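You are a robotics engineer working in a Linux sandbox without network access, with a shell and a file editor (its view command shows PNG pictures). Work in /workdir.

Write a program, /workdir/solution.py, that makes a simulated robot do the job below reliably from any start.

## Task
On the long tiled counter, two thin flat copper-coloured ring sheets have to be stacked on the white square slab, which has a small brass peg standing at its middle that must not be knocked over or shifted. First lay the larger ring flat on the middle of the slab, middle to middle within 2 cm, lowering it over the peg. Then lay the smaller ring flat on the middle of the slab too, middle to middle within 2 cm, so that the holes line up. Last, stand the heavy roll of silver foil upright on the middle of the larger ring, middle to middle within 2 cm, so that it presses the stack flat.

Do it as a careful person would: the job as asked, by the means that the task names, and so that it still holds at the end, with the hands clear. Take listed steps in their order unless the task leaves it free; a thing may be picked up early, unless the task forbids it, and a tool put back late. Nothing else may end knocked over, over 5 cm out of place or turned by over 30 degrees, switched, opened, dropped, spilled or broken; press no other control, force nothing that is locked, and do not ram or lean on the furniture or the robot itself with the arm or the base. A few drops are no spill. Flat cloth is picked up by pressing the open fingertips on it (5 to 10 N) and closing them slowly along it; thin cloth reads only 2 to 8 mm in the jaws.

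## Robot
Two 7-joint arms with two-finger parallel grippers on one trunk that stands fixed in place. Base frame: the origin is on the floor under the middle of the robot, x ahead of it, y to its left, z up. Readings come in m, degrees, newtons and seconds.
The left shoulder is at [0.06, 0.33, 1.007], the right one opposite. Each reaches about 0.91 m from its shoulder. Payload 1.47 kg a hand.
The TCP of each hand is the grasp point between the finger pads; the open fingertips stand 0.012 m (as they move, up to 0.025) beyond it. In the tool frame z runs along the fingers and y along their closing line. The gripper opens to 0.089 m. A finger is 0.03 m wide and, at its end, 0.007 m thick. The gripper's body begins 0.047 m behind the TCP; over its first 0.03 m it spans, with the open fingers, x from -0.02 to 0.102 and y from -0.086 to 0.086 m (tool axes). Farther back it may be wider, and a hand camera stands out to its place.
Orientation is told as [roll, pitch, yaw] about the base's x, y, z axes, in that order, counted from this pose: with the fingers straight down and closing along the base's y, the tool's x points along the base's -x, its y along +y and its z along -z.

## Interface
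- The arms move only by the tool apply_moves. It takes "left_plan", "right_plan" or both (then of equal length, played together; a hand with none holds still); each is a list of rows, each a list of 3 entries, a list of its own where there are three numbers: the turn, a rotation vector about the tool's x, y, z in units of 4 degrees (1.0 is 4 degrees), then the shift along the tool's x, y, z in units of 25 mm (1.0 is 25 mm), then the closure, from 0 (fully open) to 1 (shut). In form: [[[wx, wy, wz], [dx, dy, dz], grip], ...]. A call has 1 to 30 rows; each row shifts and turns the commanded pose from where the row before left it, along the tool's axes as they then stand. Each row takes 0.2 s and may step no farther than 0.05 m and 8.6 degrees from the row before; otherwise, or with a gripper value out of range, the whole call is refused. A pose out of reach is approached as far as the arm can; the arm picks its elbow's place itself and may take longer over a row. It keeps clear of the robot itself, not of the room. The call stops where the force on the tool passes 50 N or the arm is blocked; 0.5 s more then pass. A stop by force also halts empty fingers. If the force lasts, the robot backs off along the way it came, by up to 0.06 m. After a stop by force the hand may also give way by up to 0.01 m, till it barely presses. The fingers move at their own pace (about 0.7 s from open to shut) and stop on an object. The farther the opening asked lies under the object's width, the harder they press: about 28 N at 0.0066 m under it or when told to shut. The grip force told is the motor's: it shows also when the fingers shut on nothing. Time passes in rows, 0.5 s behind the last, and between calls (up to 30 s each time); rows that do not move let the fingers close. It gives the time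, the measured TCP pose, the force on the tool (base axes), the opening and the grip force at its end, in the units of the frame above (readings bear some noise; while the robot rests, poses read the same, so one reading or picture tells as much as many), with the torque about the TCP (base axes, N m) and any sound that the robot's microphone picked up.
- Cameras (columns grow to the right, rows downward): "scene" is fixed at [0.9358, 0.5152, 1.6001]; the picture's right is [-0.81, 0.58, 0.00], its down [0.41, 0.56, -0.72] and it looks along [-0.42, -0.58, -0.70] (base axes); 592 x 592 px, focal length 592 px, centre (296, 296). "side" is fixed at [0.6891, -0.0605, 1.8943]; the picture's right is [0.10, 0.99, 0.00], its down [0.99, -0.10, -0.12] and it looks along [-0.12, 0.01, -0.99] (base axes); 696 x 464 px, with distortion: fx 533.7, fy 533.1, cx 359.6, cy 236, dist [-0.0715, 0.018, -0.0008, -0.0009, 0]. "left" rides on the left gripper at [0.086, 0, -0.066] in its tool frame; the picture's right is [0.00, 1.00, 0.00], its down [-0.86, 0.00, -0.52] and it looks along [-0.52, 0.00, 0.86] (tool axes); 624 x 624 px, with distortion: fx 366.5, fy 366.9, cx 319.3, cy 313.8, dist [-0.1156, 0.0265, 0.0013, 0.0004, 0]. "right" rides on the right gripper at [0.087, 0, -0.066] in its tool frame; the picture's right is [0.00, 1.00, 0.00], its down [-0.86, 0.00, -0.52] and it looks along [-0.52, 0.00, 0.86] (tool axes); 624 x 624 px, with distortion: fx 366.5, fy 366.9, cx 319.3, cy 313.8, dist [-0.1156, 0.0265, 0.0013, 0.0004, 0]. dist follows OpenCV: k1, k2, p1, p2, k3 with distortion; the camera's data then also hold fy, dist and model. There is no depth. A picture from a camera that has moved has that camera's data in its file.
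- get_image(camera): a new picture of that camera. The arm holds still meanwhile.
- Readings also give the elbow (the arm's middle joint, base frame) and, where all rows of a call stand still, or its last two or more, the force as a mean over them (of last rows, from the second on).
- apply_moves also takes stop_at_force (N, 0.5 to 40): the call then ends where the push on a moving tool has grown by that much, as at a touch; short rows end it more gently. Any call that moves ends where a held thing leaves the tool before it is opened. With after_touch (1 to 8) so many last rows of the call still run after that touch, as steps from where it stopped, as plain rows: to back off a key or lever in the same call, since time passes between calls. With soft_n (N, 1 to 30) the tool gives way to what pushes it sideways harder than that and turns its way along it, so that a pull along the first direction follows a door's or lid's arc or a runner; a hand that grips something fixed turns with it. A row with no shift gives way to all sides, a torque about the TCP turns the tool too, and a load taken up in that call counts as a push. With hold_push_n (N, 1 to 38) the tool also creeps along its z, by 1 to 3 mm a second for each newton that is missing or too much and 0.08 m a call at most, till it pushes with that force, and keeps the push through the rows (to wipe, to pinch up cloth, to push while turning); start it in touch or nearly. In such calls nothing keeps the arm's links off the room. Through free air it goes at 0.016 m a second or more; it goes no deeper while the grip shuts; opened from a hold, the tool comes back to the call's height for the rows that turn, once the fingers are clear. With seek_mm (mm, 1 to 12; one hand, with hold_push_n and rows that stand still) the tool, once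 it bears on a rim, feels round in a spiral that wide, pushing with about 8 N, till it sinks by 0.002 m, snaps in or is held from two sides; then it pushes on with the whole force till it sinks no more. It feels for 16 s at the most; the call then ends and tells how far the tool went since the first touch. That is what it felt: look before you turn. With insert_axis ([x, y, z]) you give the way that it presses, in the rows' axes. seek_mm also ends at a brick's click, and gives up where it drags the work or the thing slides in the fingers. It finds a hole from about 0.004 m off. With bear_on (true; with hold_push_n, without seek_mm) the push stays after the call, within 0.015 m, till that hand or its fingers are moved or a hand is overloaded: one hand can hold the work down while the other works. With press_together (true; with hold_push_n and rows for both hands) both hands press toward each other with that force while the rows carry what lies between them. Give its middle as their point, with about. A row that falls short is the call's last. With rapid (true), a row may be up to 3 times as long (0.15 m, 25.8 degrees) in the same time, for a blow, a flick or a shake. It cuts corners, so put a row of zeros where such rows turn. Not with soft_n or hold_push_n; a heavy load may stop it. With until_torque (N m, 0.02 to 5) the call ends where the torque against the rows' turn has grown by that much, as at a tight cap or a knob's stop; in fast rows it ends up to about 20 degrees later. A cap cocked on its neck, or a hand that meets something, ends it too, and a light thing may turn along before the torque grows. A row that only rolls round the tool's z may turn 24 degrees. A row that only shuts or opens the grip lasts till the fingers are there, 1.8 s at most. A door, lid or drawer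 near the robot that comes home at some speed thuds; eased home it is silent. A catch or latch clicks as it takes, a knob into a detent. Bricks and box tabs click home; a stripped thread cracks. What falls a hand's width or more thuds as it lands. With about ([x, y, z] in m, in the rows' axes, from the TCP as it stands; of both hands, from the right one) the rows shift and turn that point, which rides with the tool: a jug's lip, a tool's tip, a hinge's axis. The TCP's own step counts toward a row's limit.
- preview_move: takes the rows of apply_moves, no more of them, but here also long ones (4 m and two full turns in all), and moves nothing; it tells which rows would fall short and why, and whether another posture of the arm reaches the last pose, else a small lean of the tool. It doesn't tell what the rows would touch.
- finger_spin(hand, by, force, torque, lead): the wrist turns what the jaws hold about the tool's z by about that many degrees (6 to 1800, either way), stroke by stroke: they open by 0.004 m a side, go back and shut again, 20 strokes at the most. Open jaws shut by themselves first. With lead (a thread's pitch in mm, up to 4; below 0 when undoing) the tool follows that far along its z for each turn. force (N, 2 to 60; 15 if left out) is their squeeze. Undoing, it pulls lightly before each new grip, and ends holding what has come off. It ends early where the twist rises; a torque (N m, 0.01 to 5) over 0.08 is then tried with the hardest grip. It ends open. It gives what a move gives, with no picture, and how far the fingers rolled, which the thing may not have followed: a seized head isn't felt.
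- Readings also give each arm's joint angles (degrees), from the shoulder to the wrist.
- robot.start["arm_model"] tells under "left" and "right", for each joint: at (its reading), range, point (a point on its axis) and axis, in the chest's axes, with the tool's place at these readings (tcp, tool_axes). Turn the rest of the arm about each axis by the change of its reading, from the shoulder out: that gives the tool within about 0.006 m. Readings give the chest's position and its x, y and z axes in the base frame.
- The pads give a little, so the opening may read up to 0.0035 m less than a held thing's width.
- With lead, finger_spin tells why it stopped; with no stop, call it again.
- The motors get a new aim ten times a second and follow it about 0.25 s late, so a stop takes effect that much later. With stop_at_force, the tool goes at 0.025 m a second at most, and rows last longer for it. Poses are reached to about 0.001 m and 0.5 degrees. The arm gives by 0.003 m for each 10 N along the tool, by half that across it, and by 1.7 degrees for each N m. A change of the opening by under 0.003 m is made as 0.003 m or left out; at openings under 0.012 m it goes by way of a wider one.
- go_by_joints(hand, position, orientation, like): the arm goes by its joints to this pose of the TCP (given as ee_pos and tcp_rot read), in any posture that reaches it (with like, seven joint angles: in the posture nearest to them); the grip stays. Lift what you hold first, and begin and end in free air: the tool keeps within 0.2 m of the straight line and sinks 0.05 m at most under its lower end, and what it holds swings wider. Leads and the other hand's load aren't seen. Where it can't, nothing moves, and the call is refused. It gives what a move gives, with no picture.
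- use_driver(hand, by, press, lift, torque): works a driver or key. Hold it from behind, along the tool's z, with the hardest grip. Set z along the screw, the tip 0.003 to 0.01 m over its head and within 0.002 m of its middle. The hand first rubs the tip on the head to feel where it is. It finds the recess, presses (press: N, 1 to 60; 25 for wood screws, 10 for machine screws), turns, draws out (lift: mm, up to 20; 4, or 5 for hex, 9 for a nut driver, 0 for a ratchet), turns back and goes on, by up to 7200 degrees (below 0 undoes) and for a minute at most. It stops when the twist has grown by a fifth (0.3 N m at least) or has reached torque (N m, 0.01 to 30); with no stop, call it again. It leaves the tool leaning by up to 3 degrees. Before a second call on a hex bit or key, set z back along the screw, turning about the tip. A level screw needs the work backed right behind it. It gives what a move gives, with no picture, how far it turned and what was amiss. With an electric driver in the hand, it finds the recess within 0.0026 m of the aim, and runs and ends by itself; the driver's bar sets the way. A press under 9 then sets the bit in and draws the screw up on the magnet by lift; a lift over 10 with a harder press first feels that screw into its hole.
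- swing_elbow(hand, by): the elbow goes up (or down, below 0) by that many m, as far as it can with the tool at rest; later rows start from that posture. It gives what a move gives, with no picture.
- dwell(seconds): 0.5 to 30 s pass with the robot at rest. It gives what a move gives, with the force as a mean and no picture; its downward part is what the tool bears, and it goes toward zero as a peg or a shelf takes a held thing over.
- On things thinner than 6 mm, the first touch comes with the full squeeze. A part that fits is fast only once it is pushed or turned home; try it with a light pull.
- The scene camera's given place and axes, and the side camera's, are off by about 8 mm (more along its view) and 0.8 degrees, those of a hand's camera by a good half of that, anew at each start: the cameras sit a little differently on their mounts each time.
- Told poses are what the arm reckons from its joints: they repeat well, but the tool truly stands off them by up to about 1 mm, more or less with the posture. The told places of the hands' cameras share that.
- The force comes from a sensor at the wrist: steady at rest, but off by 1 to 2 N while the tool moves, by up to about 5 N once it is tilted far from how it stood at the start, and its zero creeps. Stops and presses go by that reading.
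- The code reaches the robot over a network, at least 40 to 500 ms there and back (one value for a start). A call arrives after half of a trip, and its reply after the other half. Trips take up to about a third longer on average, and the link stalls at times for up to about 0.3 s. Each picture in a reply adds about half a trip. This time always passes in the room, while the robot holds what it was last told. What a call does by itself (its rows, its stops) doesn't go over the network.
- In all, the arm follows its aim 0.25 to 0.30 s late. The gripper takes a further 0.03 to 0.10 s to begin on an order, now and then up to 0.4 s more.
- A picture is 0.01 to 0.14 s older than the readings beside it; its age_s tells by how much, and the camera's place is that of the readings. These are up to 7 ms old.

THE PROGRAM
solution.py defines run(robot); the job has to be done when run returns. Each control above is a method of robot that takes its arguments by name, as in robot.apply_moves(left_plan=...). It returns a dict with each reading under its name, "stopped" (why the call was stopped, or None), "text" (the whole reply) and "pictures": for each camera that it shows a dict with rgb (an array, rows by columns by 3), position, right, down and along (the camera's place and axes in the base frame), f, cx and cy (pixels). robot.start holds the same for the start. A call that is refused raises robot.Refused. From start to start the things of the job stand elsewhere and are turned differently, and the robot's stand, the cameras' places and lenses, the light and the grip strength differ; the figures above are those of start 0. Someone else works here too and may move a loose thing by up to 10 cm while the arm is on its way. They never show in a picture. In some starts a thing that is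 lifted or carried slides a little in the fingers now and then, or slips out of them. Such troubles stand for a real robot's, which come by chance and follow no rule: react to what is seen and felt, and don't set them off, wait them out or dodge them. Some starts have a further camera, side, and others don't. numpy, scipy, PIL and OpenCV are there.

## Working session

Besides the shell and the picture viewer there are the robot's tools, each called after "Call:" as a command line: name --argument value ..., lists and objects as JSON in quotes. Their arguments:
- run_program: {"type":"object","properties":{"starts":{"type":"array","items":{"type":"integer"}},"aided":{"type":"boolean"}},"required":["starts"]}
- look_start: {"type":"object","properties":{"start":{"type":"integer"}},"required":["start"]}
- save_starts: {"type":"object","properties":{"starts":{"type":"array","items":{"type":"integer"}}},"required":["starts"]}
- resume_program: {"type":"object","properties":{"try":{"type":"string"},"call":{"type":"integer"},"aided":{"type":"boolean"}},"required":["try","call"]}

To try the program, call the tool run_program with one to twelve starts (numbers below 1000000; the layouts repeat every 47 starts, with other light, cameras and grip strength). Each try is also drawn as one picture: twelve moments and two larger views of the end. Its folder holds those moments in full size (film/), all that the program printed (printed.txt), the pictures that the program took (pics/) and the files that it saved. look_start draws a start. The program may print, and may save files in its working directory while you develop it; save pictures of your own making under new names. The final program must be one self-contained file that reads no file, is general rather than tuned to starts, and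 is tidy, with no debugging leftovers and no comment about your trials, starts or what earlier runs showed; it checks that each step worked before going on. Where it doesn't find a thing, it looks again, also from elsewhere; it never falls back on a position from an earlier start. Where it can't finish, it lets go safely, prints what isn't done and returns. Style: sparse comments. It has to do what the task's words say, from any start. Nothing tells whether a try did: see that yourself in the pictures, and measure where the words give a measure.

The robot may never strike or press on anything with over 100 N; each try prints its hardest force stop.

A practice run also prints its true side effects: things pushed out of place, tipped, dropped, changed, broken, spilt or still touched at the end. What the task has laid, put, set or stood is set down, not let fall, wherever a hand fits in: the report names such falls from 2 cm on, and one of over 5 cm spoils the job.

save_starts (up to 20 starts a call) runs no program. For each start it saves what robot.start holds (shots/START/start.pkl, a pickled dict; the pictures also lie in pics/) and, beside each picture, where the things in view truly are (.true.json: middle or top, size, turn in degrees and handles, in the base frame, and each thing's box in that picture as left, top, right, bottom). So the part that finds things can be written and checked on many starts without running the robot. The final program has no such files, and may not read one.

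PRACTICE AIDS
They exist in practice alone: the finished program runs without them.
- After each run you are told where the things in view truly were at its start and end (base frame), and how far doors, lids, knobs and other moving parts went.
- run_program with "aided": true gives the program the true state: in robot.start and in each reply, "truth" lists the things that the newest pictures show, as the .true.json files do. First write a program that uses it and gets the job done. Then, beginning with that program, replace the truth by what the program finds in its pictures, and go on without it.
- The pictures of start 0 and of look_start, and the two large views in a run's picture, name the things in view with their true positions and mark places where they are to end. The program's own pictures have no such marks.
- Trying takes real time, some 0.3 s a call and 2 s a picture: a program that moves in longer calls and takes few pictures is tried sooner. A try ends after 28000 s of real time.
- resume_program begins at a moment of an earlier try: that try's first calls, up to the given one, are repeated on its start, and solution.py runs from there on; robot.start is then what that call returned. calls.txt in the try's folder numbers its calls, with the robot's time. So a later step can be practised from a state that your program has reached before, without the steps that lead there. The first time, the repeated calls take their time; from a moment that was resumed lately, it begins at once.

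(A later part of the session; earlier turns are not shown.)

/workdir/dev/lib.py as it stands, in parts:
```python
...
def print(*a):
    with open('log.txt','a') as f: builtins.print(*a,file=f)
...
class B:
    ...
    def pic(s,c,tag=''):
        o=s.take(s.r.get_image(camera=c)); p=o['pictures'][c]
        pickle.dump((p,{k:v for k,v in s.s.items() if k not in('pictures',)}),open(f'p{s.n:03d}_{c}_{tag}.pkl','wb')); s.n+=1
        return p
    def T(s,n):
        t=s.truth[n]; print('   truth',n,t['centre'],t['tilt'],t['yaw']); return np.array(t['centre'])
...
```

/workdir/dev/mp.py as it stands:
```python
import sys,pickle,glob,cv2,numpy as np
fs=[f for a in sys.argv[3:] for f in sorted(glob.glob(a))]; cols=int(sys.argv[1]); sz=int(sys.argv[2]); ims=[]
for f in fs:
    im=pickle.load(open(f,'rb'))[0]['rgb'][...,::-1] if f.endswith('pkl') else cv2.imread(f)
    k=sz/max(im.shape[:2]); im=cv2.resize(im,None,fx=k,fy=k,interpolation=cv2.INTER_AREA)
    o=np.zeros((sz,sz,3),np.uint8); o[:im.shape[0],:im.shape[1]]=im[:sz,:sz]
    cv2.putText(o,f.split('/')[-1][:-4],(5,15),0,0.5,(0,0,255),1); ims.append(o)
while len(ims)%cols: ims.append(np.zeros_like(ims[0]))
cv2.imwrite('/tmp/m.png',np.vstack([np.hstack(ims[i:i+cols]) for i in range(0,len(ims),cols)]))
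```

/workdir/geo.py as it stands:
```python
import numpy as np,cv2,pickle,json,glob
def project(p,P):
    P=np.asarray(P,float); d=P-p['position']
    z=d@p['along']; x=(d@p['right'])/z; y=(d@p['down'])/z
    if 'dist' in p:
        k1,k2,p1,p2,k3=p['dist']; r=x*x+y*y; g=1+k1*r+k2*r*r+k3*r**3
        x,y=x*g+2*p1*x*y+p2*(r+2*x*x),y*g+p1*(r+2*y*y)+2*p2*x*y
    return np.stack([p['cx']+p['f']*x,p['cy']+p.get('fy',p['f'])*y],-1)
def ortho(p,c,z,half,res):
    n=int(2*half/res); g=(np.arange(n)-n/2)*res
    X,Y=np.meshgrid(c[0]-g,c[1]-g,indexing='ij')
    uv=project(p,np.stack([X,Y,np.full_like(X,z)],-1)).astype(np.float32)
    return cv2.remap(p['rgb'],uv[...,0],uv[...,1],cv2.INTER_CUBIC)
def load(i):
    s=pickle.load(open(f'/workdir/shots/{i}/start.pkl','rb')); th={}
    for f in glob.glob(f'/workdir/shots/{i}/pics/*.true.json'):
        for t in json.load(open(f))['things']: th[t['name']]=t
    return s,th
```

View /workdir/start0/pics/000_scene.png

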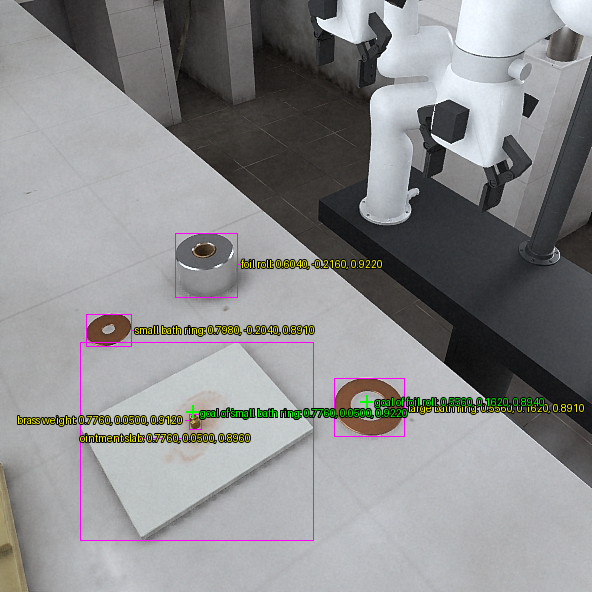

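```bash
cd /workdir && python3 dev/mp.py 4 480 'shots/[0-3]/pics/000_scene.png' 'shots/[0-3]/pics/000_side.png' 'shots/[0-3]/pics/000_left.png' 'shots/[0-3]/pics/000_right.png'
```

```text
(no output)
```

View /tmp/m.png

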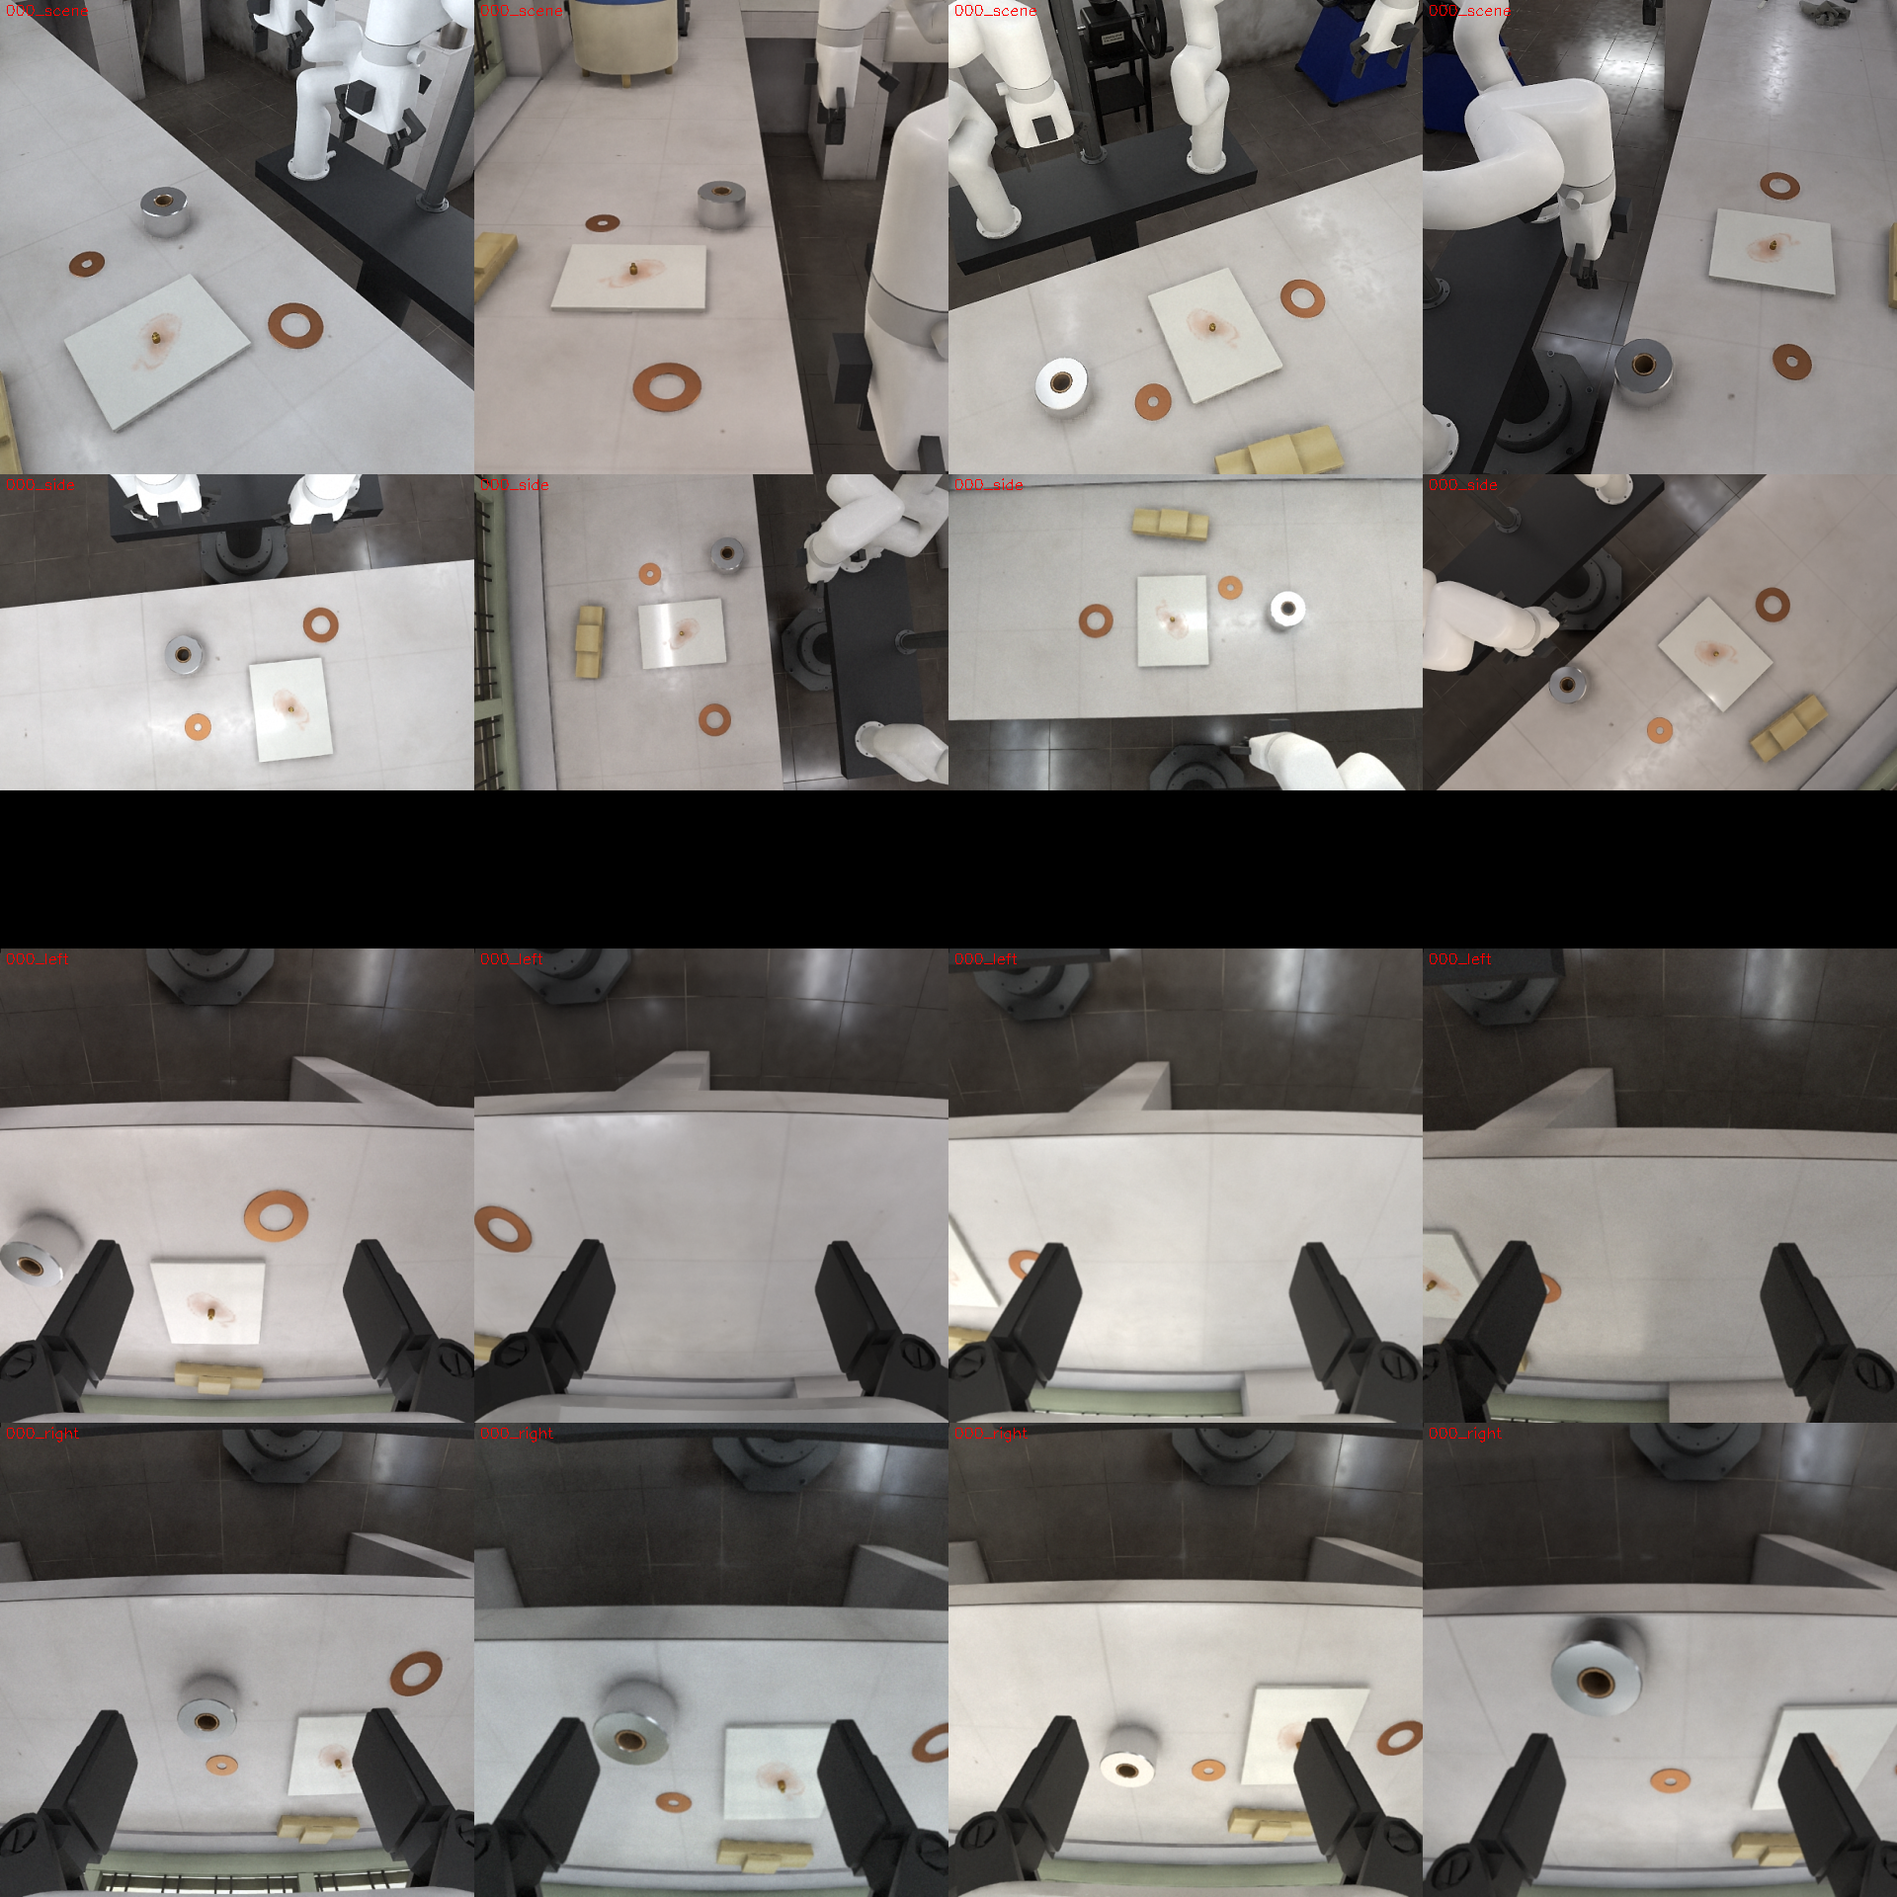

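```bash
cd /workdir && cat > dev/v0.py <<'EOF'
import sys; sys.path.insert(0,'/workdir')
import numpy as np,cv2,pickle,glob
from scipy.optimize import least_squares
from scipy.spatial.transform import Rotation as Rot
from scipy.ndimage import map_coordinates, gaussian_filter1d
from geo import load
DOWN=np.diag([-1.,1.,-1.])
class View:
    def __init__(s,pic):
        s.rgb=np.asarray(pic['rgb']); s.pos=np.array(pic['position'],float)
        s.R=np.column_stack([pic['right'],pic['down'],pic['along']]).astype(float)
        s.K=np.array([[pic['f'],0,pic['cx']],[0,pic.get('fy',pic['f']),pic['cy']],[0,0,1.]])
        s.dist=np.array(pic.get('dist',[0]*5),float)
    def project(s,P,pos=None,R=None):
        d=(np.asarray(P)-(s.pos if pos is None else pos))@(s.R if R is None else R)
        x,y=d[...,0]/d[...,2],d[...,1]/d[...,2]
        k1,k2,p1,p2,k3=s.dist; r=x*x+y*y; g=1+r*(k1+r*(k2+r*k3))
        return np.stack([s.K[0,2]+s.K[0,0]*(x*g+2*p1*x*y+p2*(r+2*x*x)),s.K[1,2]+s.K[1,1]*(y*g+p1*(r+2*y*y)+2*p2*x*y)],-1)
    def rays(s,uv):
        q=cv2.undistortPointsIter(np.asarray(uv,float).reshape(-1,1,2),s.K,s.dist,None,None,(3,30,1e-6))[:,0]
        return np.c_[q,np.ones(len(q))]
def samp(im,uv): return map_coordinates(im,[uv[...,1],uv[...,0]],order=1,cval=np.nan)
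def ring_edges(v,c,ro,ri,span):
    a=np.linspace(0,2*np.pi,90,endpoint=False); u=np.c_[np.cos(a),np.sin(a),0*a]
    im=v.rgb.astype(float); warm=(im[...,0]-im[...,2])/(im[...,0]+im[...,2]+20)
    out=[]
    for r,sg in((ro,1),(ri,-1)):
        t=np.arange(-span,span,0.0002)
        face=((v.pos-c-u*r)*u).sum(1)*sg>0
        dz=np.where(face,-0.003,0)
        P=c+u[:,None]*(r+sg*t)[None,:,None]+dz[:,None,None]*[0,0,1]
        uv=v.project(P); b=samp(im[...,2],uv); w=samp(warm,uv)
        g=gaussian_filter1d(b,2,axis=1,order=1)
        for i in range(len(a)):
            if np.isnan(g[i]).any(): continue
            k=np.argmax(g[i])
            if k<10 or k>len(t)-11: continue
            if w[i,k-10]<0.15 or b[i,k+10]<1.3*b[i,k-10] or w[i,k+10]>0.2: continue
            d=0.5*(g[i,k-1]-g[i,k+1])/(g[i,k-1]-2*g[i,k]+g[i,k+1])
            out.append([*(uv[i,k]+d*(uv[i,k+1]-uv[i,k-1])/2),r,dz[i]])
    return np.array(out)
def res(rays,pos,R,c,e):
    d=rays@R.T; P=pos+d*((c[2]+e[:,3]-pos[2])/d[:,2])[:,None]
    return np.linalg.norm(P[:,:2]-c[:2],axis=1)-e[:,2]
def tool(rd,h): return np.array(rd[h+'_ee_pos']),Rot.from_euler('xyz',rd[h+'_tcp_rot'],degrees=True).as_matrix()@DOWN
if __name__=='__main__':
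  cal={}
  for st in (4,22,31):
    for h,name,ro,ri in(('right','small bath ring',.036,.011),('left','large bath ring',.05,.027)):
        obs=[]
        for f in sorted(glob.glob(f'runs/013_start{st}/p*_{h}_cal.pkl')):
            p,rd=pickle.load(open(f,'rb')); v=View(p); t=[t for t in rd['truth'] if t['name']==name]
            if not t: continue
            c=np.array(t[0]['centre']); c[2]=0.893; c0=c.copy()
            for span in(0.011,0.006,0.004):
                e=ring_edges(v,c,ro,ri,span)
                if len(e)<20: break
                r=v.rays(e[:,:2]); o=least_squares(lambda x:res(r,v.pos,v.R,x,e),c,loss='soft_l1',f_scale=0.0003); c=o.x
            else:
                obs.append((v,r,e,c0))
                #print(len(e),np.round((c-c0)*1000,1),np.round(np.median(abs(o.fun))*1000,2),np.round([np.median(o.fun[e[:,2]==q])*1000 for q in(ro,ri)],2))
        def F(x):
            out=[]
            for v,r,e,c0 in obs:
                e=e.copy(); e[:,2]+=np.where(e[:,2]==ro,x[8],x[9])
                out.append(res(r,v.pos+v.R@x[:3],v.R@Rot.from_rotvec(x[3:6]).as_matrix(),c0+[x[6],x[7],0],e))
            return np.concatenate(out)
        o=least_squares(F,np.zeros(10),loss='soft_l1',f_scale=0.0003,x_scale=0.001); x=o.x
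        print(st,h,len(obs),'t',np.round(x[:3]*1000,1),'r',np.round(np.degrees(x[3:6]),2),'c',np.round(x[6:8]*1000,1),'dr',np.round(x[8:]*1000,2),'med',np.round(np.median(abs(o.fun))*1000,2))
        cal[st,h]=x[:6]
        per=[]
        for v,r,e,c0 in obs:
            e=e.copy(); e[:,2]+=np.where(e[:,2]==ro,x[8],x[9])
            q=least_squares(lambda c:res(r,v.pos+v.R@x[:3],v.R@Rot.from_rotvec(x[3:6]).as_matrix(),c,e),c0,loss='soft_l1',f_scale=0.0003).x
            per.append(np.round((q-c0-[x[6],x[7],0])*1000,1).tolist())
        print(per)
  pickle.dump(cal,open('dev/cal.pkl','wb'))
EOF
python3 dev/v0.py
```

```text
4 right 10 t [-0.5 -0.6 -1.1] r [ 0.01 -0.05  0.02] c [0.8 0.4] dr [-0.32 -0.99] med 0.14
[[-0.1, -0.5, -0.6], [-0.2, 0.1, -0.3], [-0.0, 0.2, 0.0], [-0.1, -0.1, 0.1], [-0.0, 0.1, -0.2], [-0.2, 0.0, 0.0], [-0.0, 0.0, 0.1], [0.6, 0.2, 0.4], [-0.0, -0.1, 0.1], [0.1, -0.1, 0.2]]
4 left 10 t [-0.7  3.7  2.3] r [-0.09  0.37  0.37] c [ 0.5 -0.1] dr [-0.21 -0.9 ] med 0.14
[[-0.1, -0.1, 0.2], [-0.2, -0.1, -0.2], [0.1, 0.3, 0.2], [-0.2, 0.1, 0.1], [-0.1, -0.1, 0.1], [0.2, -0.1, 0.3], [0.1, 0.1, 0.0], [0.0, 0.1, 0.3], [0.2, -0.0, -0.2], [-0.2, -0.0, -0.3]]
22 right 10 t [ 0.9  0.6 -2.1] r [-0.05  0.14 -0.32] c [-1.1 -1.2] dr [-0.3  -0.98] med 0.11
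[[-0.2, -0.0, -0.1], [-0.0, 0.1, -0.2], [0.1, -0.1, -0.0], [0.0, 0.2, 0.1], [0.1, 0.1, -0.2], [-0.0, -0.0, -0.0], [-0.0, -0.0, 0.1], [0.2, -0.2, 0.3], [-0.2, 0.0, -0.4], [-0.0, -0.1, 0.2]]
22 left 10 t [ 2.6 -0.7  0.8] r [0.14 0.02 0.66] c [-0.2 -0.3] dr [-0.4  -0.97] med 0.12
[[-0.1, 0.1, -0.3], [0.0, 0.1, 0.0], [0.2, 0.0, -0.2], [0.1, -0.1, 0.2], [0.0, 0.0, 0.1], [0.0, 0.1, -0.1], [-0.2, -0.1, -0.0], [-0.0, -0.1, -0.1], [-0.0, -0.0, 0.0], [0.0, -0.0, 0.3]]
31 right 10 t [ 2.4 -1.5  0. ] r [-0.09 -0.36  0.06] c [-0.3 -0.9] dr [-0.28 -0.98] med 0.17
[[0.0, -0.5, -1.0], [0.1, 0.4, -0.6], [-0.2, -0.0, -0.3], [0.1, 0.2, 0.2], [-0.0, -0.0, -0.1], [-0.2, 0.1, -0.0], [0.0, -0.2, -0.2], [0.2, 0.1, -0.0], [-0.4, -0.2, 0.3], [0.3, 0.1, 0.7]]
31 left 10 t [-3.1  2.6 -5.3] r [-0.34  0.14  0.1 ] c [-0.7  0.9] dr [-0.43 -0.97] med 0.13
[[-0.1, -0.1, -0.3], [0.2, -0.2, -0.0], [-0.1, 0.3, -0.6], [0.0, -0.1, 0.3], [-0.0, 0.2, 0.5], [-0.1, 0.1, -0.5], [0.1, -0.0, -0.0], [0.0, 0.2, -0.2], [-0.1, 0.0, 0.1], [0.2, 0.0, 0.5]]
```

```bash
cd /workdir && ls runs/013_start22/pics | head; python3 - <<'EOF'
import cv2,numpy as np,sys
sys.path.insert(0,'/workdir')
from geo import load
s,th=load(22)
im=s['pictures']['left']['rgb'][360:624,:,::-1]
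im=(255*(im/255.)**0.6).astype(np.uint8)
cv2.imwrite('/tmp/a.png',cv2.resize(im,None,fx=3,fy=3,interpolation=cv2.INTER_CUBIC))
print({k:v for k,v in s['pictures']['left'].items() if k!='rgb'},s['left_gripper_width'])
print([ (load(i)[0]['left_gripper_width'],load(i)[0]['right_gripper_width']) for i in range(47)])
print([ (round(load(i)[0]['pictures']['left']['f']),load(i)[0]['pictures']['left']['rgb'].shape[:2]) for i in range(47)])
EOF
```

```text
000_left.json
000_left.png
000_right.json
000_right.png
000_scene.json
000_scene.png
000_side.json
000_side.png
006_right.json
006_right.png
{'position': array([0.2924, 0.0987, 1.3001]), 'right': array([9.e-04, 1.e+00, 5.e-04]), 'down': array([ 0.8563, -0.001 ,  0.5164]), 'along': array([ 5.164e-01, -2.000e-04, -8.563e-01]), 'f': 366.5, 'cx': 319.3, 'cy': 313.8, 'fy': 366.9, 'dist': array([-0.1156,  0.0265,  0.0013,  0.0004,  0.    ]), 'model': 'radial', 'age_s': 0.031} 0.0888
[(0.0888, 0.0888), (0.0888, 0.0888), (0.0888, 0.0888), (0.0889, 0.0889), (0.0887, 0.0887), (0.0889, 0.0889), (0.0888, 0.0888), (0.0888, 0.0888), (0.0888, 0.0888), (0.0888, 0.0888), (0.0888, 0.0888), (0.0888, 0.0888), (0.0888, 0.0888), (0.0888, 0.0888), (0.0888, 0.0888), (0.0887, 0.0887), (0.0889, 0.0889), (0.0888, 0.0888), (0.0889, 0.0889), (0.0888, 0.0888), (0.0888, 0.0888), (0.0887, 0.0887), (0.0888, 0.0888), (0.0888, 0.0888), (0.0887, 0.0887), (0.0888, 0.0888), (0.0888, 0.0888), (0.0888, 0.0888), (0.0889, 0.0889), (0.0889, 0.0889), (0.0887, 0.0887), (0.0887, 0.0887), (0.0889, 0.0889), (0.0888, 0.0888), (0.0888, 0.0888), (0.0887, 0.0887), (0.0889, 0.0889), (0.089, 0.089), (0.0888, 0.0888), (0.0887, 0.0887), (0.0889, 0.0889), (0.0887, 0.0887), (0.0887, 0.0887), (0.0888, 0.0888), (0.0889, 0.0889), (0.0888, 0.0888), (0.0888, 0.0888)]
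[(366, (624, 624)), (366, (624, 624)), (366, (624, 624)), (366, (624, 624)), (366, (624, 624)), (366, (624, 624)), (366, (624, 624)), (366, (624, 624)), (366, (624, 624)), (366, (624, 624)), (366, (624, 624)), (366, (624, 624)), (366, (624, 624)), (366, (624, 624)), (366, (624, 624)), (366, (624, 624)), (366, (624, 624)), (366, (624, 624)), (366, (624, 624)), (366, (624, 624)), (366, (624, 624)), (366, (624, 624)), (366, (624, 624)), (366, (624, 624)), (366, (624, 624)), (366, (624, 624)), (366, (624, 624)), (366, (624, 624)), (366, (624, 624)), (366, (624, 624)), (366, (624, 624)), (366, (624, 624)), (366, (624, 624)), (366, (624, 624)), (366, (624, 624)), (366, (624, 624)), (366, (624, 624)), (366, (624, 624)), (366, (624, 624)), (366, (624, 624)), (366, (624, 624)), (366, (624, 624)), (366, (624, 624)), (366, (624, 624)), (366, (624, 624)), (366, (624, 624)), (366, (624, 624))]
```

View /tmp/a.png

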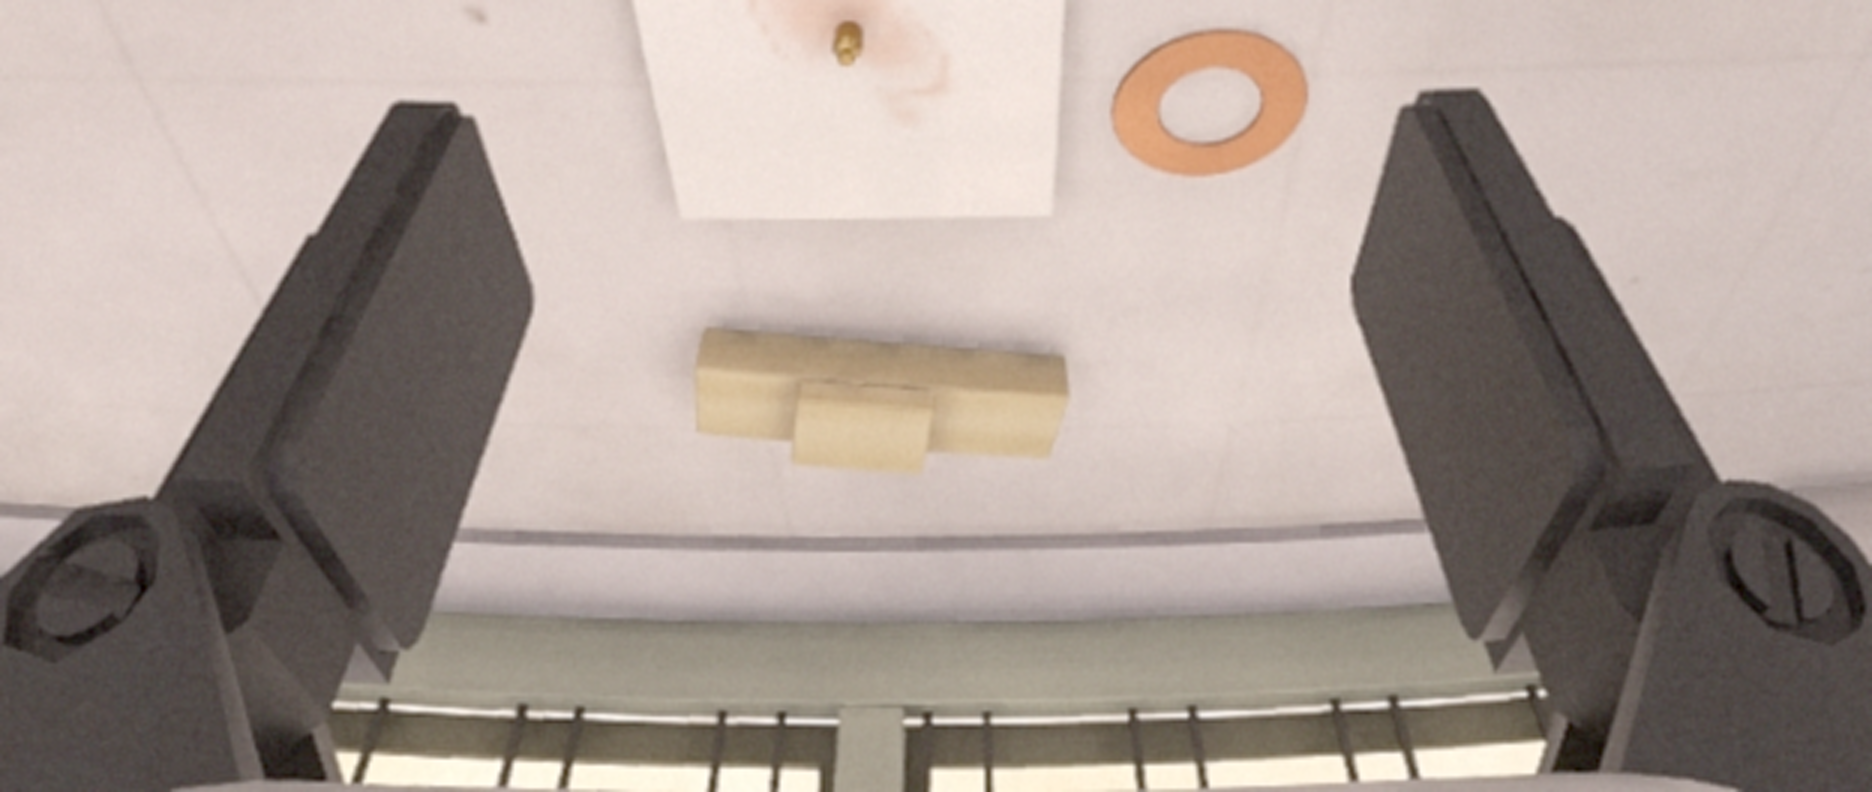

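```bash
cd /workdir && cat > dev/v1.py <<'EOF'
from v0 import *
import json
cal=pickle.load(open('dev/cal.pkl','rb'))
def startview(st,h):
    s,th=load(st); j=json.load(open(f'runs/013_start{st}/pics/000_{h}.json'))
    p=dict(s['pictures'][h]); p['rgb']=cv2.imread(f'runs/013_start{st}/pics/000_{h}.png')[...,::-1]
    return s,p
import matplotlib; matplotlib.use('Agg'); import matplotlib.pyplot as plt
fig,ax=plt.subplots(2,2,figsize=(16,14))
for (st,h),x in cal.items():
    s,p=startview(st,h); v=View(p); P,R=tool(s,h); w=s[h+'_gripper_width']
    pos=R.T@(v.pos+v.R@x[:3]-P); Rc=R.T@v.R@Rot.from_rotvec(x[3:6]).as_matrix()
    print(st,h,np.round(pos*1000,1),np.round(R.T@(v.pos-P)*1000,1))
    g=cv2.resize(v.rgb.astype(np.float32).mean(2),None,fx=4,fy=4,interpolation=cv2.INTER_LINEAR)
    thr=(np.median(g[1600:1900,1100:1400])+35)/2
    cs,_=cv2.findContours((g<thr).astype(np.uint8),cv2.RETR_LIST,cv2.CHAIN_APPROX_NONE)
    uv=(np.concatenate([c[:,0] for c in cs if len(c)>300])+0.5)/4-0.5; uv=uv[(uv[:,1]>360)&(uv[:,1]<590)]
    d=v.rays(uv)@Rc.T
    for k,sg in enumerate((-1,1)):
        m=d[:,1]*sg>0.1
        Q=pos+d[m]*((sg*w/2-pos[1])/d[m,1])[:,None]; ax[0,k].plot(Q[:,0]*1000,Q[:,2]*1000,',')
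        Q=pos+d[m]*((0.016-pos[0])/d[m,0])[:,None]; ax[1,k].plot((Q[:,1]*sg-w/2)*1000,Q[:,2]*1000,',')
for k in(0,1):
    ax[0,k].set_xlim(-25,25); ax[0,k].set_ylim(-35,20); ax[1,k].set_xlim(-10,20); ax[1,k].set_ylim(-35,20); ax[0,k].grid(); ax[1,k].grid()
plt.tight_layout(); plt.savefig('/tmp/a.png',dpi=90)
EOF
python3 dev/v1.py
```

```text
Traceback (most recent call last):
  File "/workdir/dev/v1.py", line 8, in <module>
    import matplotlib; matplotlib.use('Agg'); import matplotlib.pyplot as plt
    ^^^^^^^^^^^^^^^^^
ModuleNotFoundError: No module named 'matplotlib'
```

View /tmp/a.png

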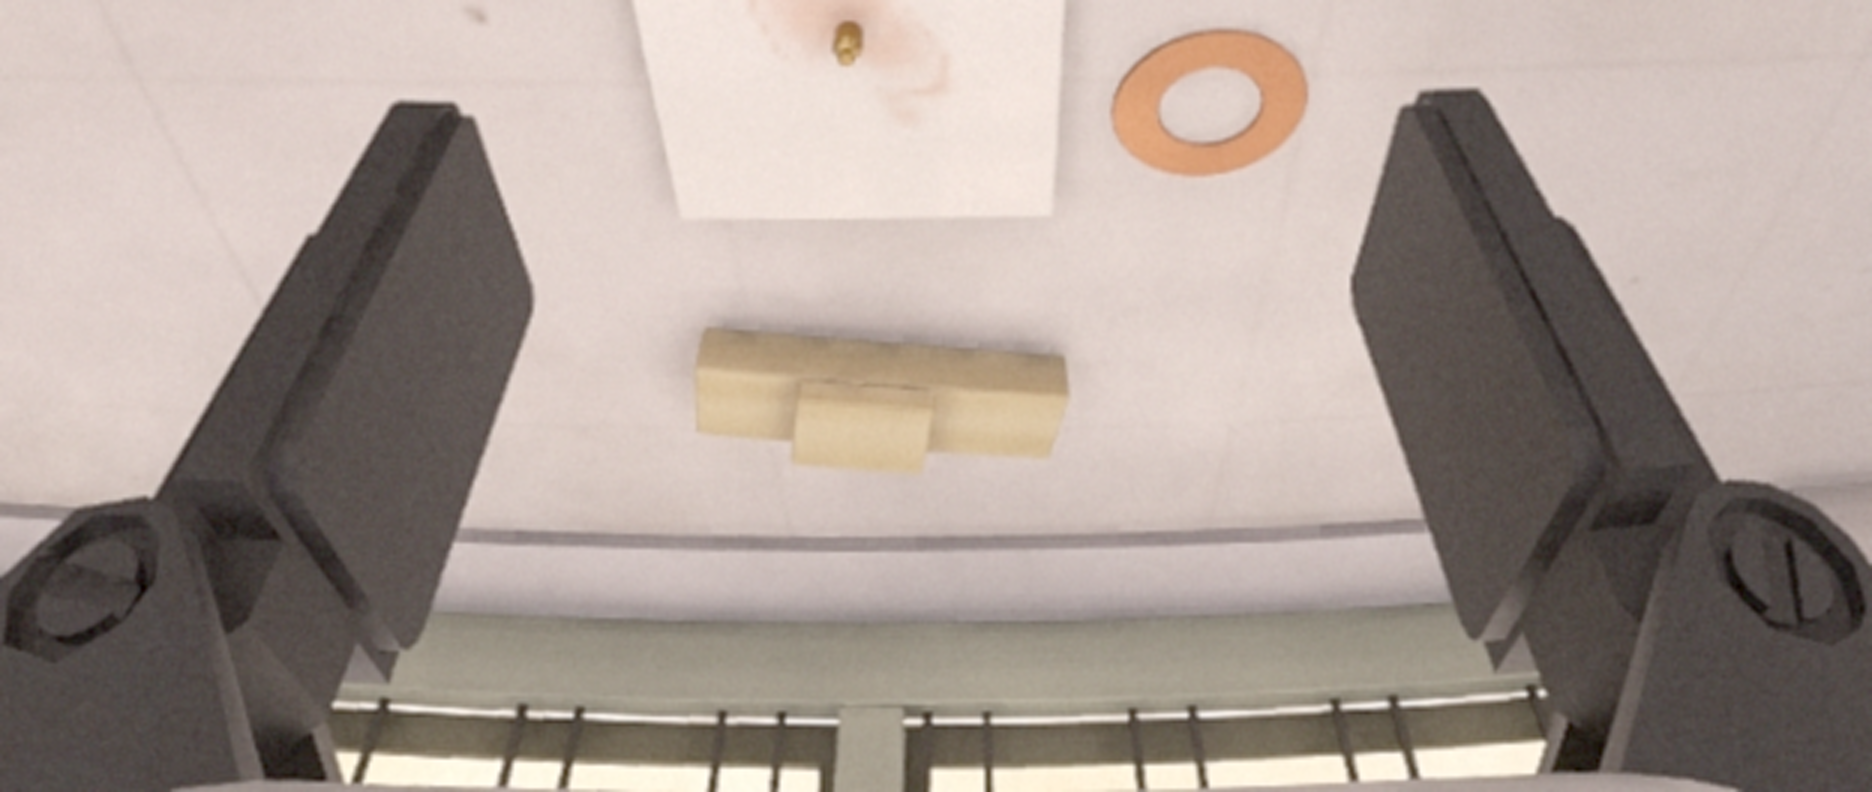

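```bash
cd /workdir && python3 - <<'EOF'
s=open('dev/v1.py').read()
s=s.replace("import matplotlib; matplotlib.use('Agg'); import matplotlib.pyplot as plt\nfig,ax=plt.subplots(2,2,figsize=(16,14))","""S=12
ims=[[np.full((55*S,50*S,3),255,np.uint8) for _ in range(2)] for _ in range(2)]
for r in ims:
    for im in r:
        for k in range(0,60,5): im[:,min(k*S,50*S-1)]=200 if k!=25 else 100; im[min(k*S,55*S-1)]=200 if k!=20 else 100
cols=iter([(255,0,0),(0,160,0),(0,0,255),(200,0,200),(0,160,200),(0,0,0)])
def plot(im,x,y,col):
    u=np.round((x+25)*S).astype(int); v=np.round((20-y)*S).astype(int); m=(u>=0)&(u<50*S)&(v>=0)&(v<55*S); im[v[m],u[m]]=col""")
s=s.replace("    d=v.rays(uv)@Rc.T","    d=v.rays(uv)@Rc.T; col=next(cols)")
s=s.replace("ax[0,k].plot(Q[:,0]*1000,Q[:,2]*1000,',')","plot(ims[0][k],Q[:,0]*1000,Q[:,2]*1000,col)").replace("ax[1,k].plot((Q[:,1]*sg-w/2)*1000,Q[:,2]*1000,',')","plot(ims[1][k],(Q[:,1]*sg-w/2)*1000,Q[:,2]*1000,col)")
s=s[:s.index("for k in(0,1):")]+"cv2.imwrite('/tmp/a.png',np.vstack([np.hstack(r) for r in ims]))\n"
open('dev/v1.py','w').write(s)
EOF
python3 dev/v1.py
```

```text
4 right [ 86.6   0.2 -67. ] [ 85.5   0.7 -66.4]
4 left [ 82.   -1.  -67.2] [ 86.3  -0.3 -67.2]
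22 right [ 87.6   1.1 -68.2] [ 87.    0.2 -66.1]
22 left [ 86.7   2.8 -65.9] [ 86.4   0.1 -66.9]
31 right [ 88.4   1.3 -65.4] [ 87.1  -1.1 -66.2]
31 left [ 87.2  -3.  -73.3] [ 86.7   0.1 -67.3]
```

View /tmp/a.png

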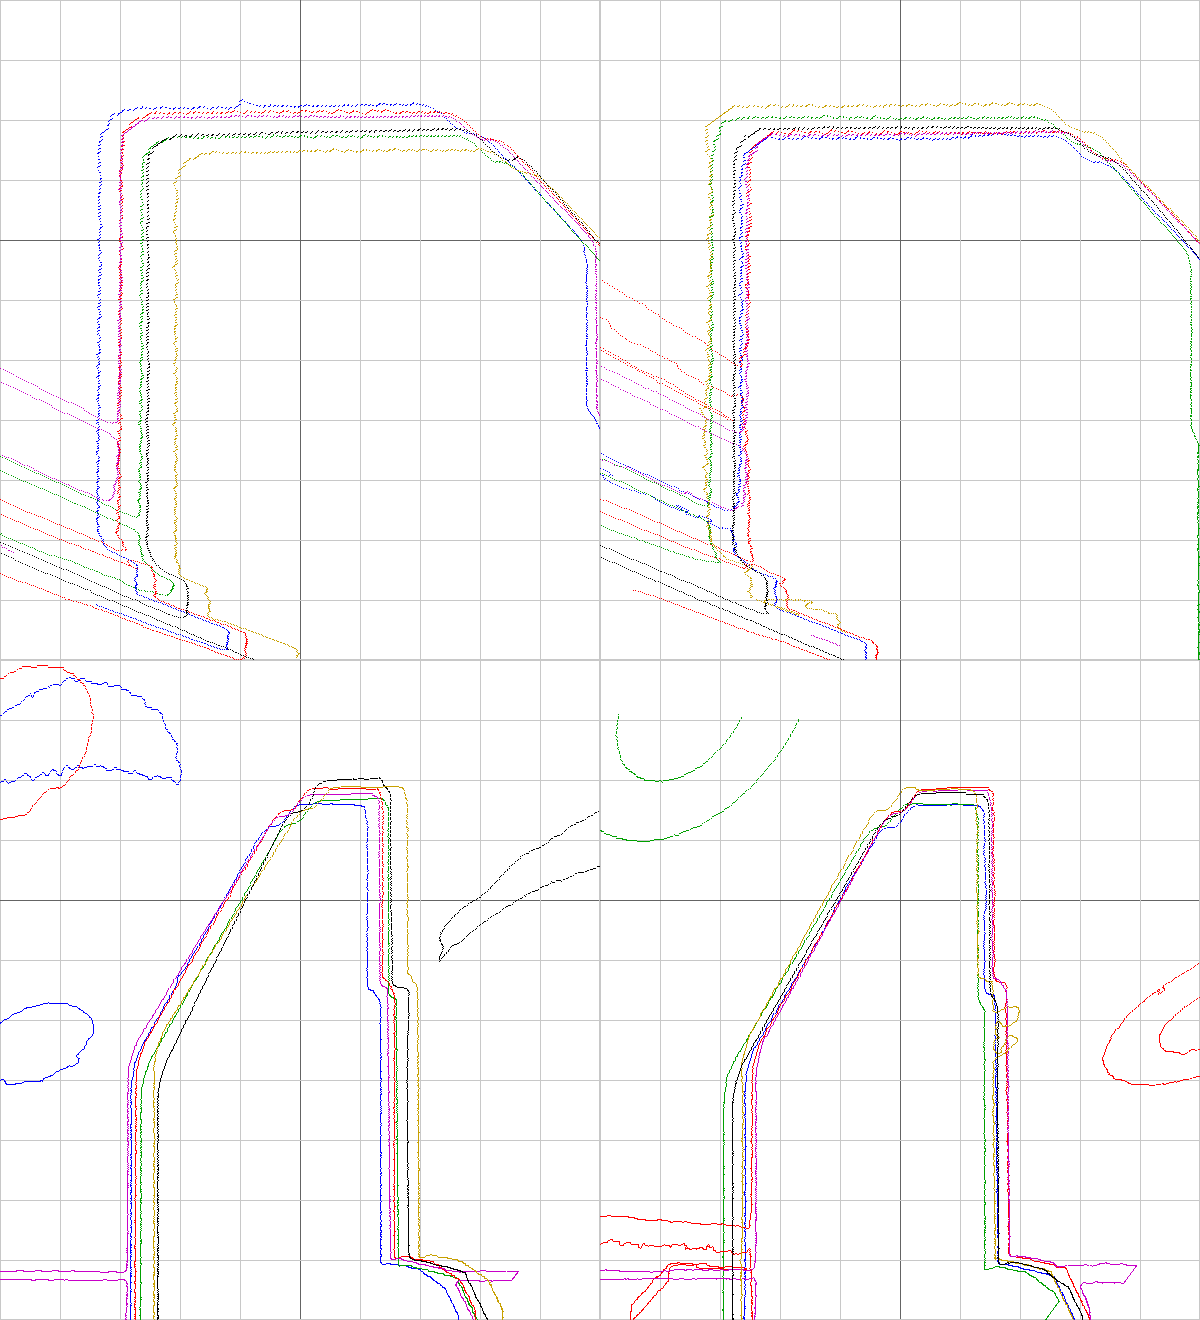

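```bash
cd /workdir && cat > dev/v2.py <<'EOF'
from v0 import *
for st in (4,31):
    for h in ('right','left'):
        s,_=load(st); v=View(s['pictures'][h]); P,R=tool(s,h)
        print(st,h,'start',np.round(R.T@(v.pos-P)*1000,1),np.round(Rot.from_matrix(R.T@v.R).as_euler('xyz',degrees=True),2))
        for f in sorted(glob.glob(f'runs/013_start{st}/p*_{h}_*.pkl')):
            p,rd=pickle.load(open(f,'rb')); v=View(p); P,R=tool(rd,h)
            print('   ',np.round(R.T@(v.pos-P)*1000,1),np.round((v.pos-P-R@[0.0865,0,-0.0665])*1000,1),np.round(Rot.from_matrix(R.T@v.R).as_euler('xyz',degrees=True),2),rd[h+'_gripper_width'])
A=[]
for st in range(47):
    s,_=load(st)
    for h in ('right','left'):
        v=View(s['pictures'][h]); P,R=tool(s,h); A.append([*(R.T@(v.pos-P)*1000),*Rot.from_matrix(R.T@v.R).as_euler('xyz',degrees=True)])
print(np.mean(A,0),np.std(A,0))
EOF
python3 dev/v2.py
```

```text
4 right start [ 85.5   0.7 -66.4] [-3.116e+01 -4.000e-02  8.998e+01]
    [ 87.4  -0.2 -66.4] [ 0.8  0.6 -0.1] [-3.108e+01  4.000e-02  8.997e+01] 0.0887
    [ 87.4  -0.2 -66.4] [ 0.8  0.6 -0.1] [-3.108e+01  4.000e-02  8.996e+01] 0.0887
    [ 87.5   0.5 -65.2] [ 1.2 -0.  -1.3] [-3.116e+01  4.000e-02  8.997e+01] 0.0887
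    [ 87.1   0.1 -65.5] [ 0.6  0.1 -1. ] [-3.115e+01  3.000e-02  8.995e+01] 0.0887
    [ 86.8   1.3 -66.2] [ 1.   0.8 -0.4] [-3.116e+01  8.000e-02  8.999e+01] 0.0887
    [ 85.8   0.9 -66.2] [ 1.   0.6 -0.4] [-3.118e+01  1.000e-02  9.007e+01] 0.0887
    [ 87.1   0.9 -66.2] [ 1.   0.5 -0.3] [-31.12  -0.    89.9 ] 0.0887
    [ 86.9  -1.  -66.4] [ 0.9  0.6 -0.1] [-3.112e+01 -4.000e-02  8.997e+01] 0.0887
    [ 85.9  -1.5 -66.7] [1.5 0.5 0.1] [-3.123e+01 -6.000e-02  8.990e+01] 0.0887
    [ 86.6  -1.8 -66.8] [1.7 0.7 0.3] [-31.17  -0.12  90.01] 0.0887
    [ 87.7   0.3 -65.8] [ 1.4  0.4 -0.1] [-31.13   0.    90.06] 0.0887
    [ 87.6   0.4 -66.2] [ 1.2  0.2 -0.3] [-3.110e+01  5.000e-02  9.003e+01] 0.0887
    [ 87.7  -0.6 -65.5] [ 1.   0.8 -1. ] [-3.115e+01  5.000e-02  8.998e+01] 0.0887
4 left start [ 86.3  -0.3 -67.2] [-3.119e+01  4.000e-02  9.002e+01]
    [ 86.5   0.1 -67.4] [-0.  -0.1  0.9] [-3.107e+01 -5.000e-02  8.994e+01] 0.0887
    [ 86.5   0.1 -67.4] [-0.  -0.1  0.9] [-3.107e+01 -5.000e-02  8.994e+01] 0.0887
    [ 86.4   0.3 -67.2] [-0.1 -0.3  0.7] [-3.106e+01 -3.000e-02  8.993e+01] 0.0887
    [ 86.3   0.5 -66.7] [-0.2 -0.5  0.2] [-3.111e+01 -3.000e-02  9.000e+01] 0.0887
    [ 86.1   0.1 -67.4] [ 0.1 -0.4  0.9] [-31.14   0.1   90.05] 0.0887
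    [ 86.5  -0.  -67. ] [-0.  -0.   0.5] [-3.112e+01 -3.000e-02  8.987e+01] 0.0887
    [ 86.1   0.4 -67.3] [ 0.1 -0.6  0.8] [-3.113e+01  5.000e-02  8.996e+01] 0.0887
    [ 87.   -0.1 -67.4] [ 0.3 -0.3  0.9] [-31.14  -0.09  89.9 ] 0.0887
    [ 86.6  -0.4 -67.1] [ 0.3 -0.3  0.6] [-31.17  -0.12  89.91] 0.0887
    [ 86.5  -0.1 -67.9] [0.1 0.  1.4] [-3.113e+01 -4.000e-02  9.004e+01] 0.0887
    [ 87.1   0.7 -66.6] [ 0.5 -0.7  0.4] [-31.14   0.    90.1 ] 0.0887
    [ 86.8   0.5 -67.4] [ 0.2 -0.5  0.9] [-3.118e+01  1.000e-02  8.995e+01] 0.0887
    [ 87.1   0.4 -67.5] [ 0.4 -0.5  1. ] [-3.106e+01 -6.000e-02  9.002e+01] 0.0887
31 right start [ 87.1  -1.1 -66.2] [-31.18   0.    90.  ]
    [ 85.3   0.3 -66.4] [-0.8 -0.9 -0. ] [-3.109e+01  2.000e-02  8.996e+01] 0.0887
    [ 85.3   0.3 -66.4] [-0.8 -0.9 -0. ] [-3.109e+01  2.000e-02  8.996e+01] 0.0887
    [ 85.1   0.8 -65.3] [-0.7 -1.5 -1.3] [-3.116e+01  2.000e-02  9.000e+01] 0.0887
    [ 85.7   0.  -65.6] [-0.7 -0.5 -0.9] [-3.110e+01  3.000e-02  8.992e+01] 0.0887
    [ 86.2  -1.  -65.7] [-0.6 -0.9 -0.9] [-3.118e+01  2.000e-02  9.008e+01] 0.0887
    [ 86.5  -1.  -66.4] [-0.3 -1.  -0.2] [-3.117e+01  5.000e-02  8.999e+01] 0.0887
    [ 85.6  -0.7 -66.1] [-0.6 -0.9 -0.5] [-3.111e+01  3.000e-02  8.992e+01] 0.0887
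    [ 85.9   1.  -66.6] [-1.  -0.6  0. ] [-3.110e+01 -3.000e-02  8.985e+01] 0.0887
    [ 87.3   0.5 -66.2] [-0.5 -0.8 -0.3] [-3.112e+01 -8.000e-02  8.988e+01] 0.0887
    [ 87.    0.9 -66.1] [-0.4 -0.9 -0.4] [-3.118e+01 -5.000e-02  8.996e+01] 0.0887
    [ 85.6   0.7 -66.6] [-0.3 -1.  -0.3] [-3.118e+01 -6.000e-02  8.998e+01] 0.0887
    [ 85.5   0.7 -66.5] [-0.4 -1.1 -0. ] [-3.115e+01  5.000e-02  8.998e+01] 0.0887
    [ 85.5   0.6 -65.2] [-0.8 -0.9 -1.3] [-3.114e+01 -1.000e-02  8.993e+01] 0.0887
31 left start [ 86.7   0.1 -67.3] [-3.114e+01  5.000e-02  9.000e+01]
    [ 86.3  -0.1 -67.4] [-0.2  0.1  0.9] [-3.112e+01 -4.000e-02  8.995e+01] 0.0887
    [ 86.3  -0.1 -67.3] [-0.2  0.1  0.8] [-3.112e+01 -3.000e-02  8.995e+01] 0.0887
    [ 86.   -0.6 -67.1] [-0.5  0.6  0.7] [-3.110e+01 -4.000e-02  8.994e+01] 0.0887
    [ 86.1   0.  -67.2] [-0.4 -0.   0.7] [-3.102e+01 -5.000e-02  8.994e+01] 0.0887
    [ 86.6  -0.5 -67. ] [-0.5  0.1  0.5] [-3.105e+01  8.000e-02  8.987e+01] 0.0887
    [ 86.6  -0.1 -67.3] [-0.2  0.   0.8] [-3.117e+01  2.000e-02  8.994e+01] 0.0887
    [ 86.3  -0.2 -68. ] [-0.3 -0.1  1.5] [-3.106e+01  3.000e-02  9.008e+01] 0.0887
    [ 85.8   0.5 -67.1] [-0.8  0.3  0.5] [-3.113e+01 -5.000e-02  8.995e+01] 0.0887
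    [ 86.3   0.4 -67.3] [-0.2  0.3  0.9] [-3.115e+01 -6.000e-02  8.995e+01] 0.0887
    [ 86.3   0.4 -67.1] [-0.4  0.2  0.6] [-3.122e+01  2.000e-02  9.004e+01] 0.0887
    [ 86.4  -0.1 -67.1] [-0.3  0.   0.5] [-3.115e+01 -3.000e-02  9.008e+01] 0.0887
    [ 86.5  -0.3 -67.8] [-0.   0.3  1.3] [-3.103e+01  4.000e-02  8.995e+01] 0.0887
    [ 86.2   0.2 -67.2] [-0.3 -0.1  0.7] [-3.114e+01 -3.000e-02  8.996e+01] 0.0887
    [ 86.2   0.4 -67.4] [-0.5 -0.1  1. ] [-3.108e+01 -5.000e-02  8.999e+01] 0.0887
[ 8.65163898e+01  7.78179614e-02 -6.66590250e+01 -3.11494097e+01
  1.40382469e-02  8.99988273e+01] [0.62988188 0.56864999 0.59256171 0.05050515 0.04696951 0.063844  ]
```

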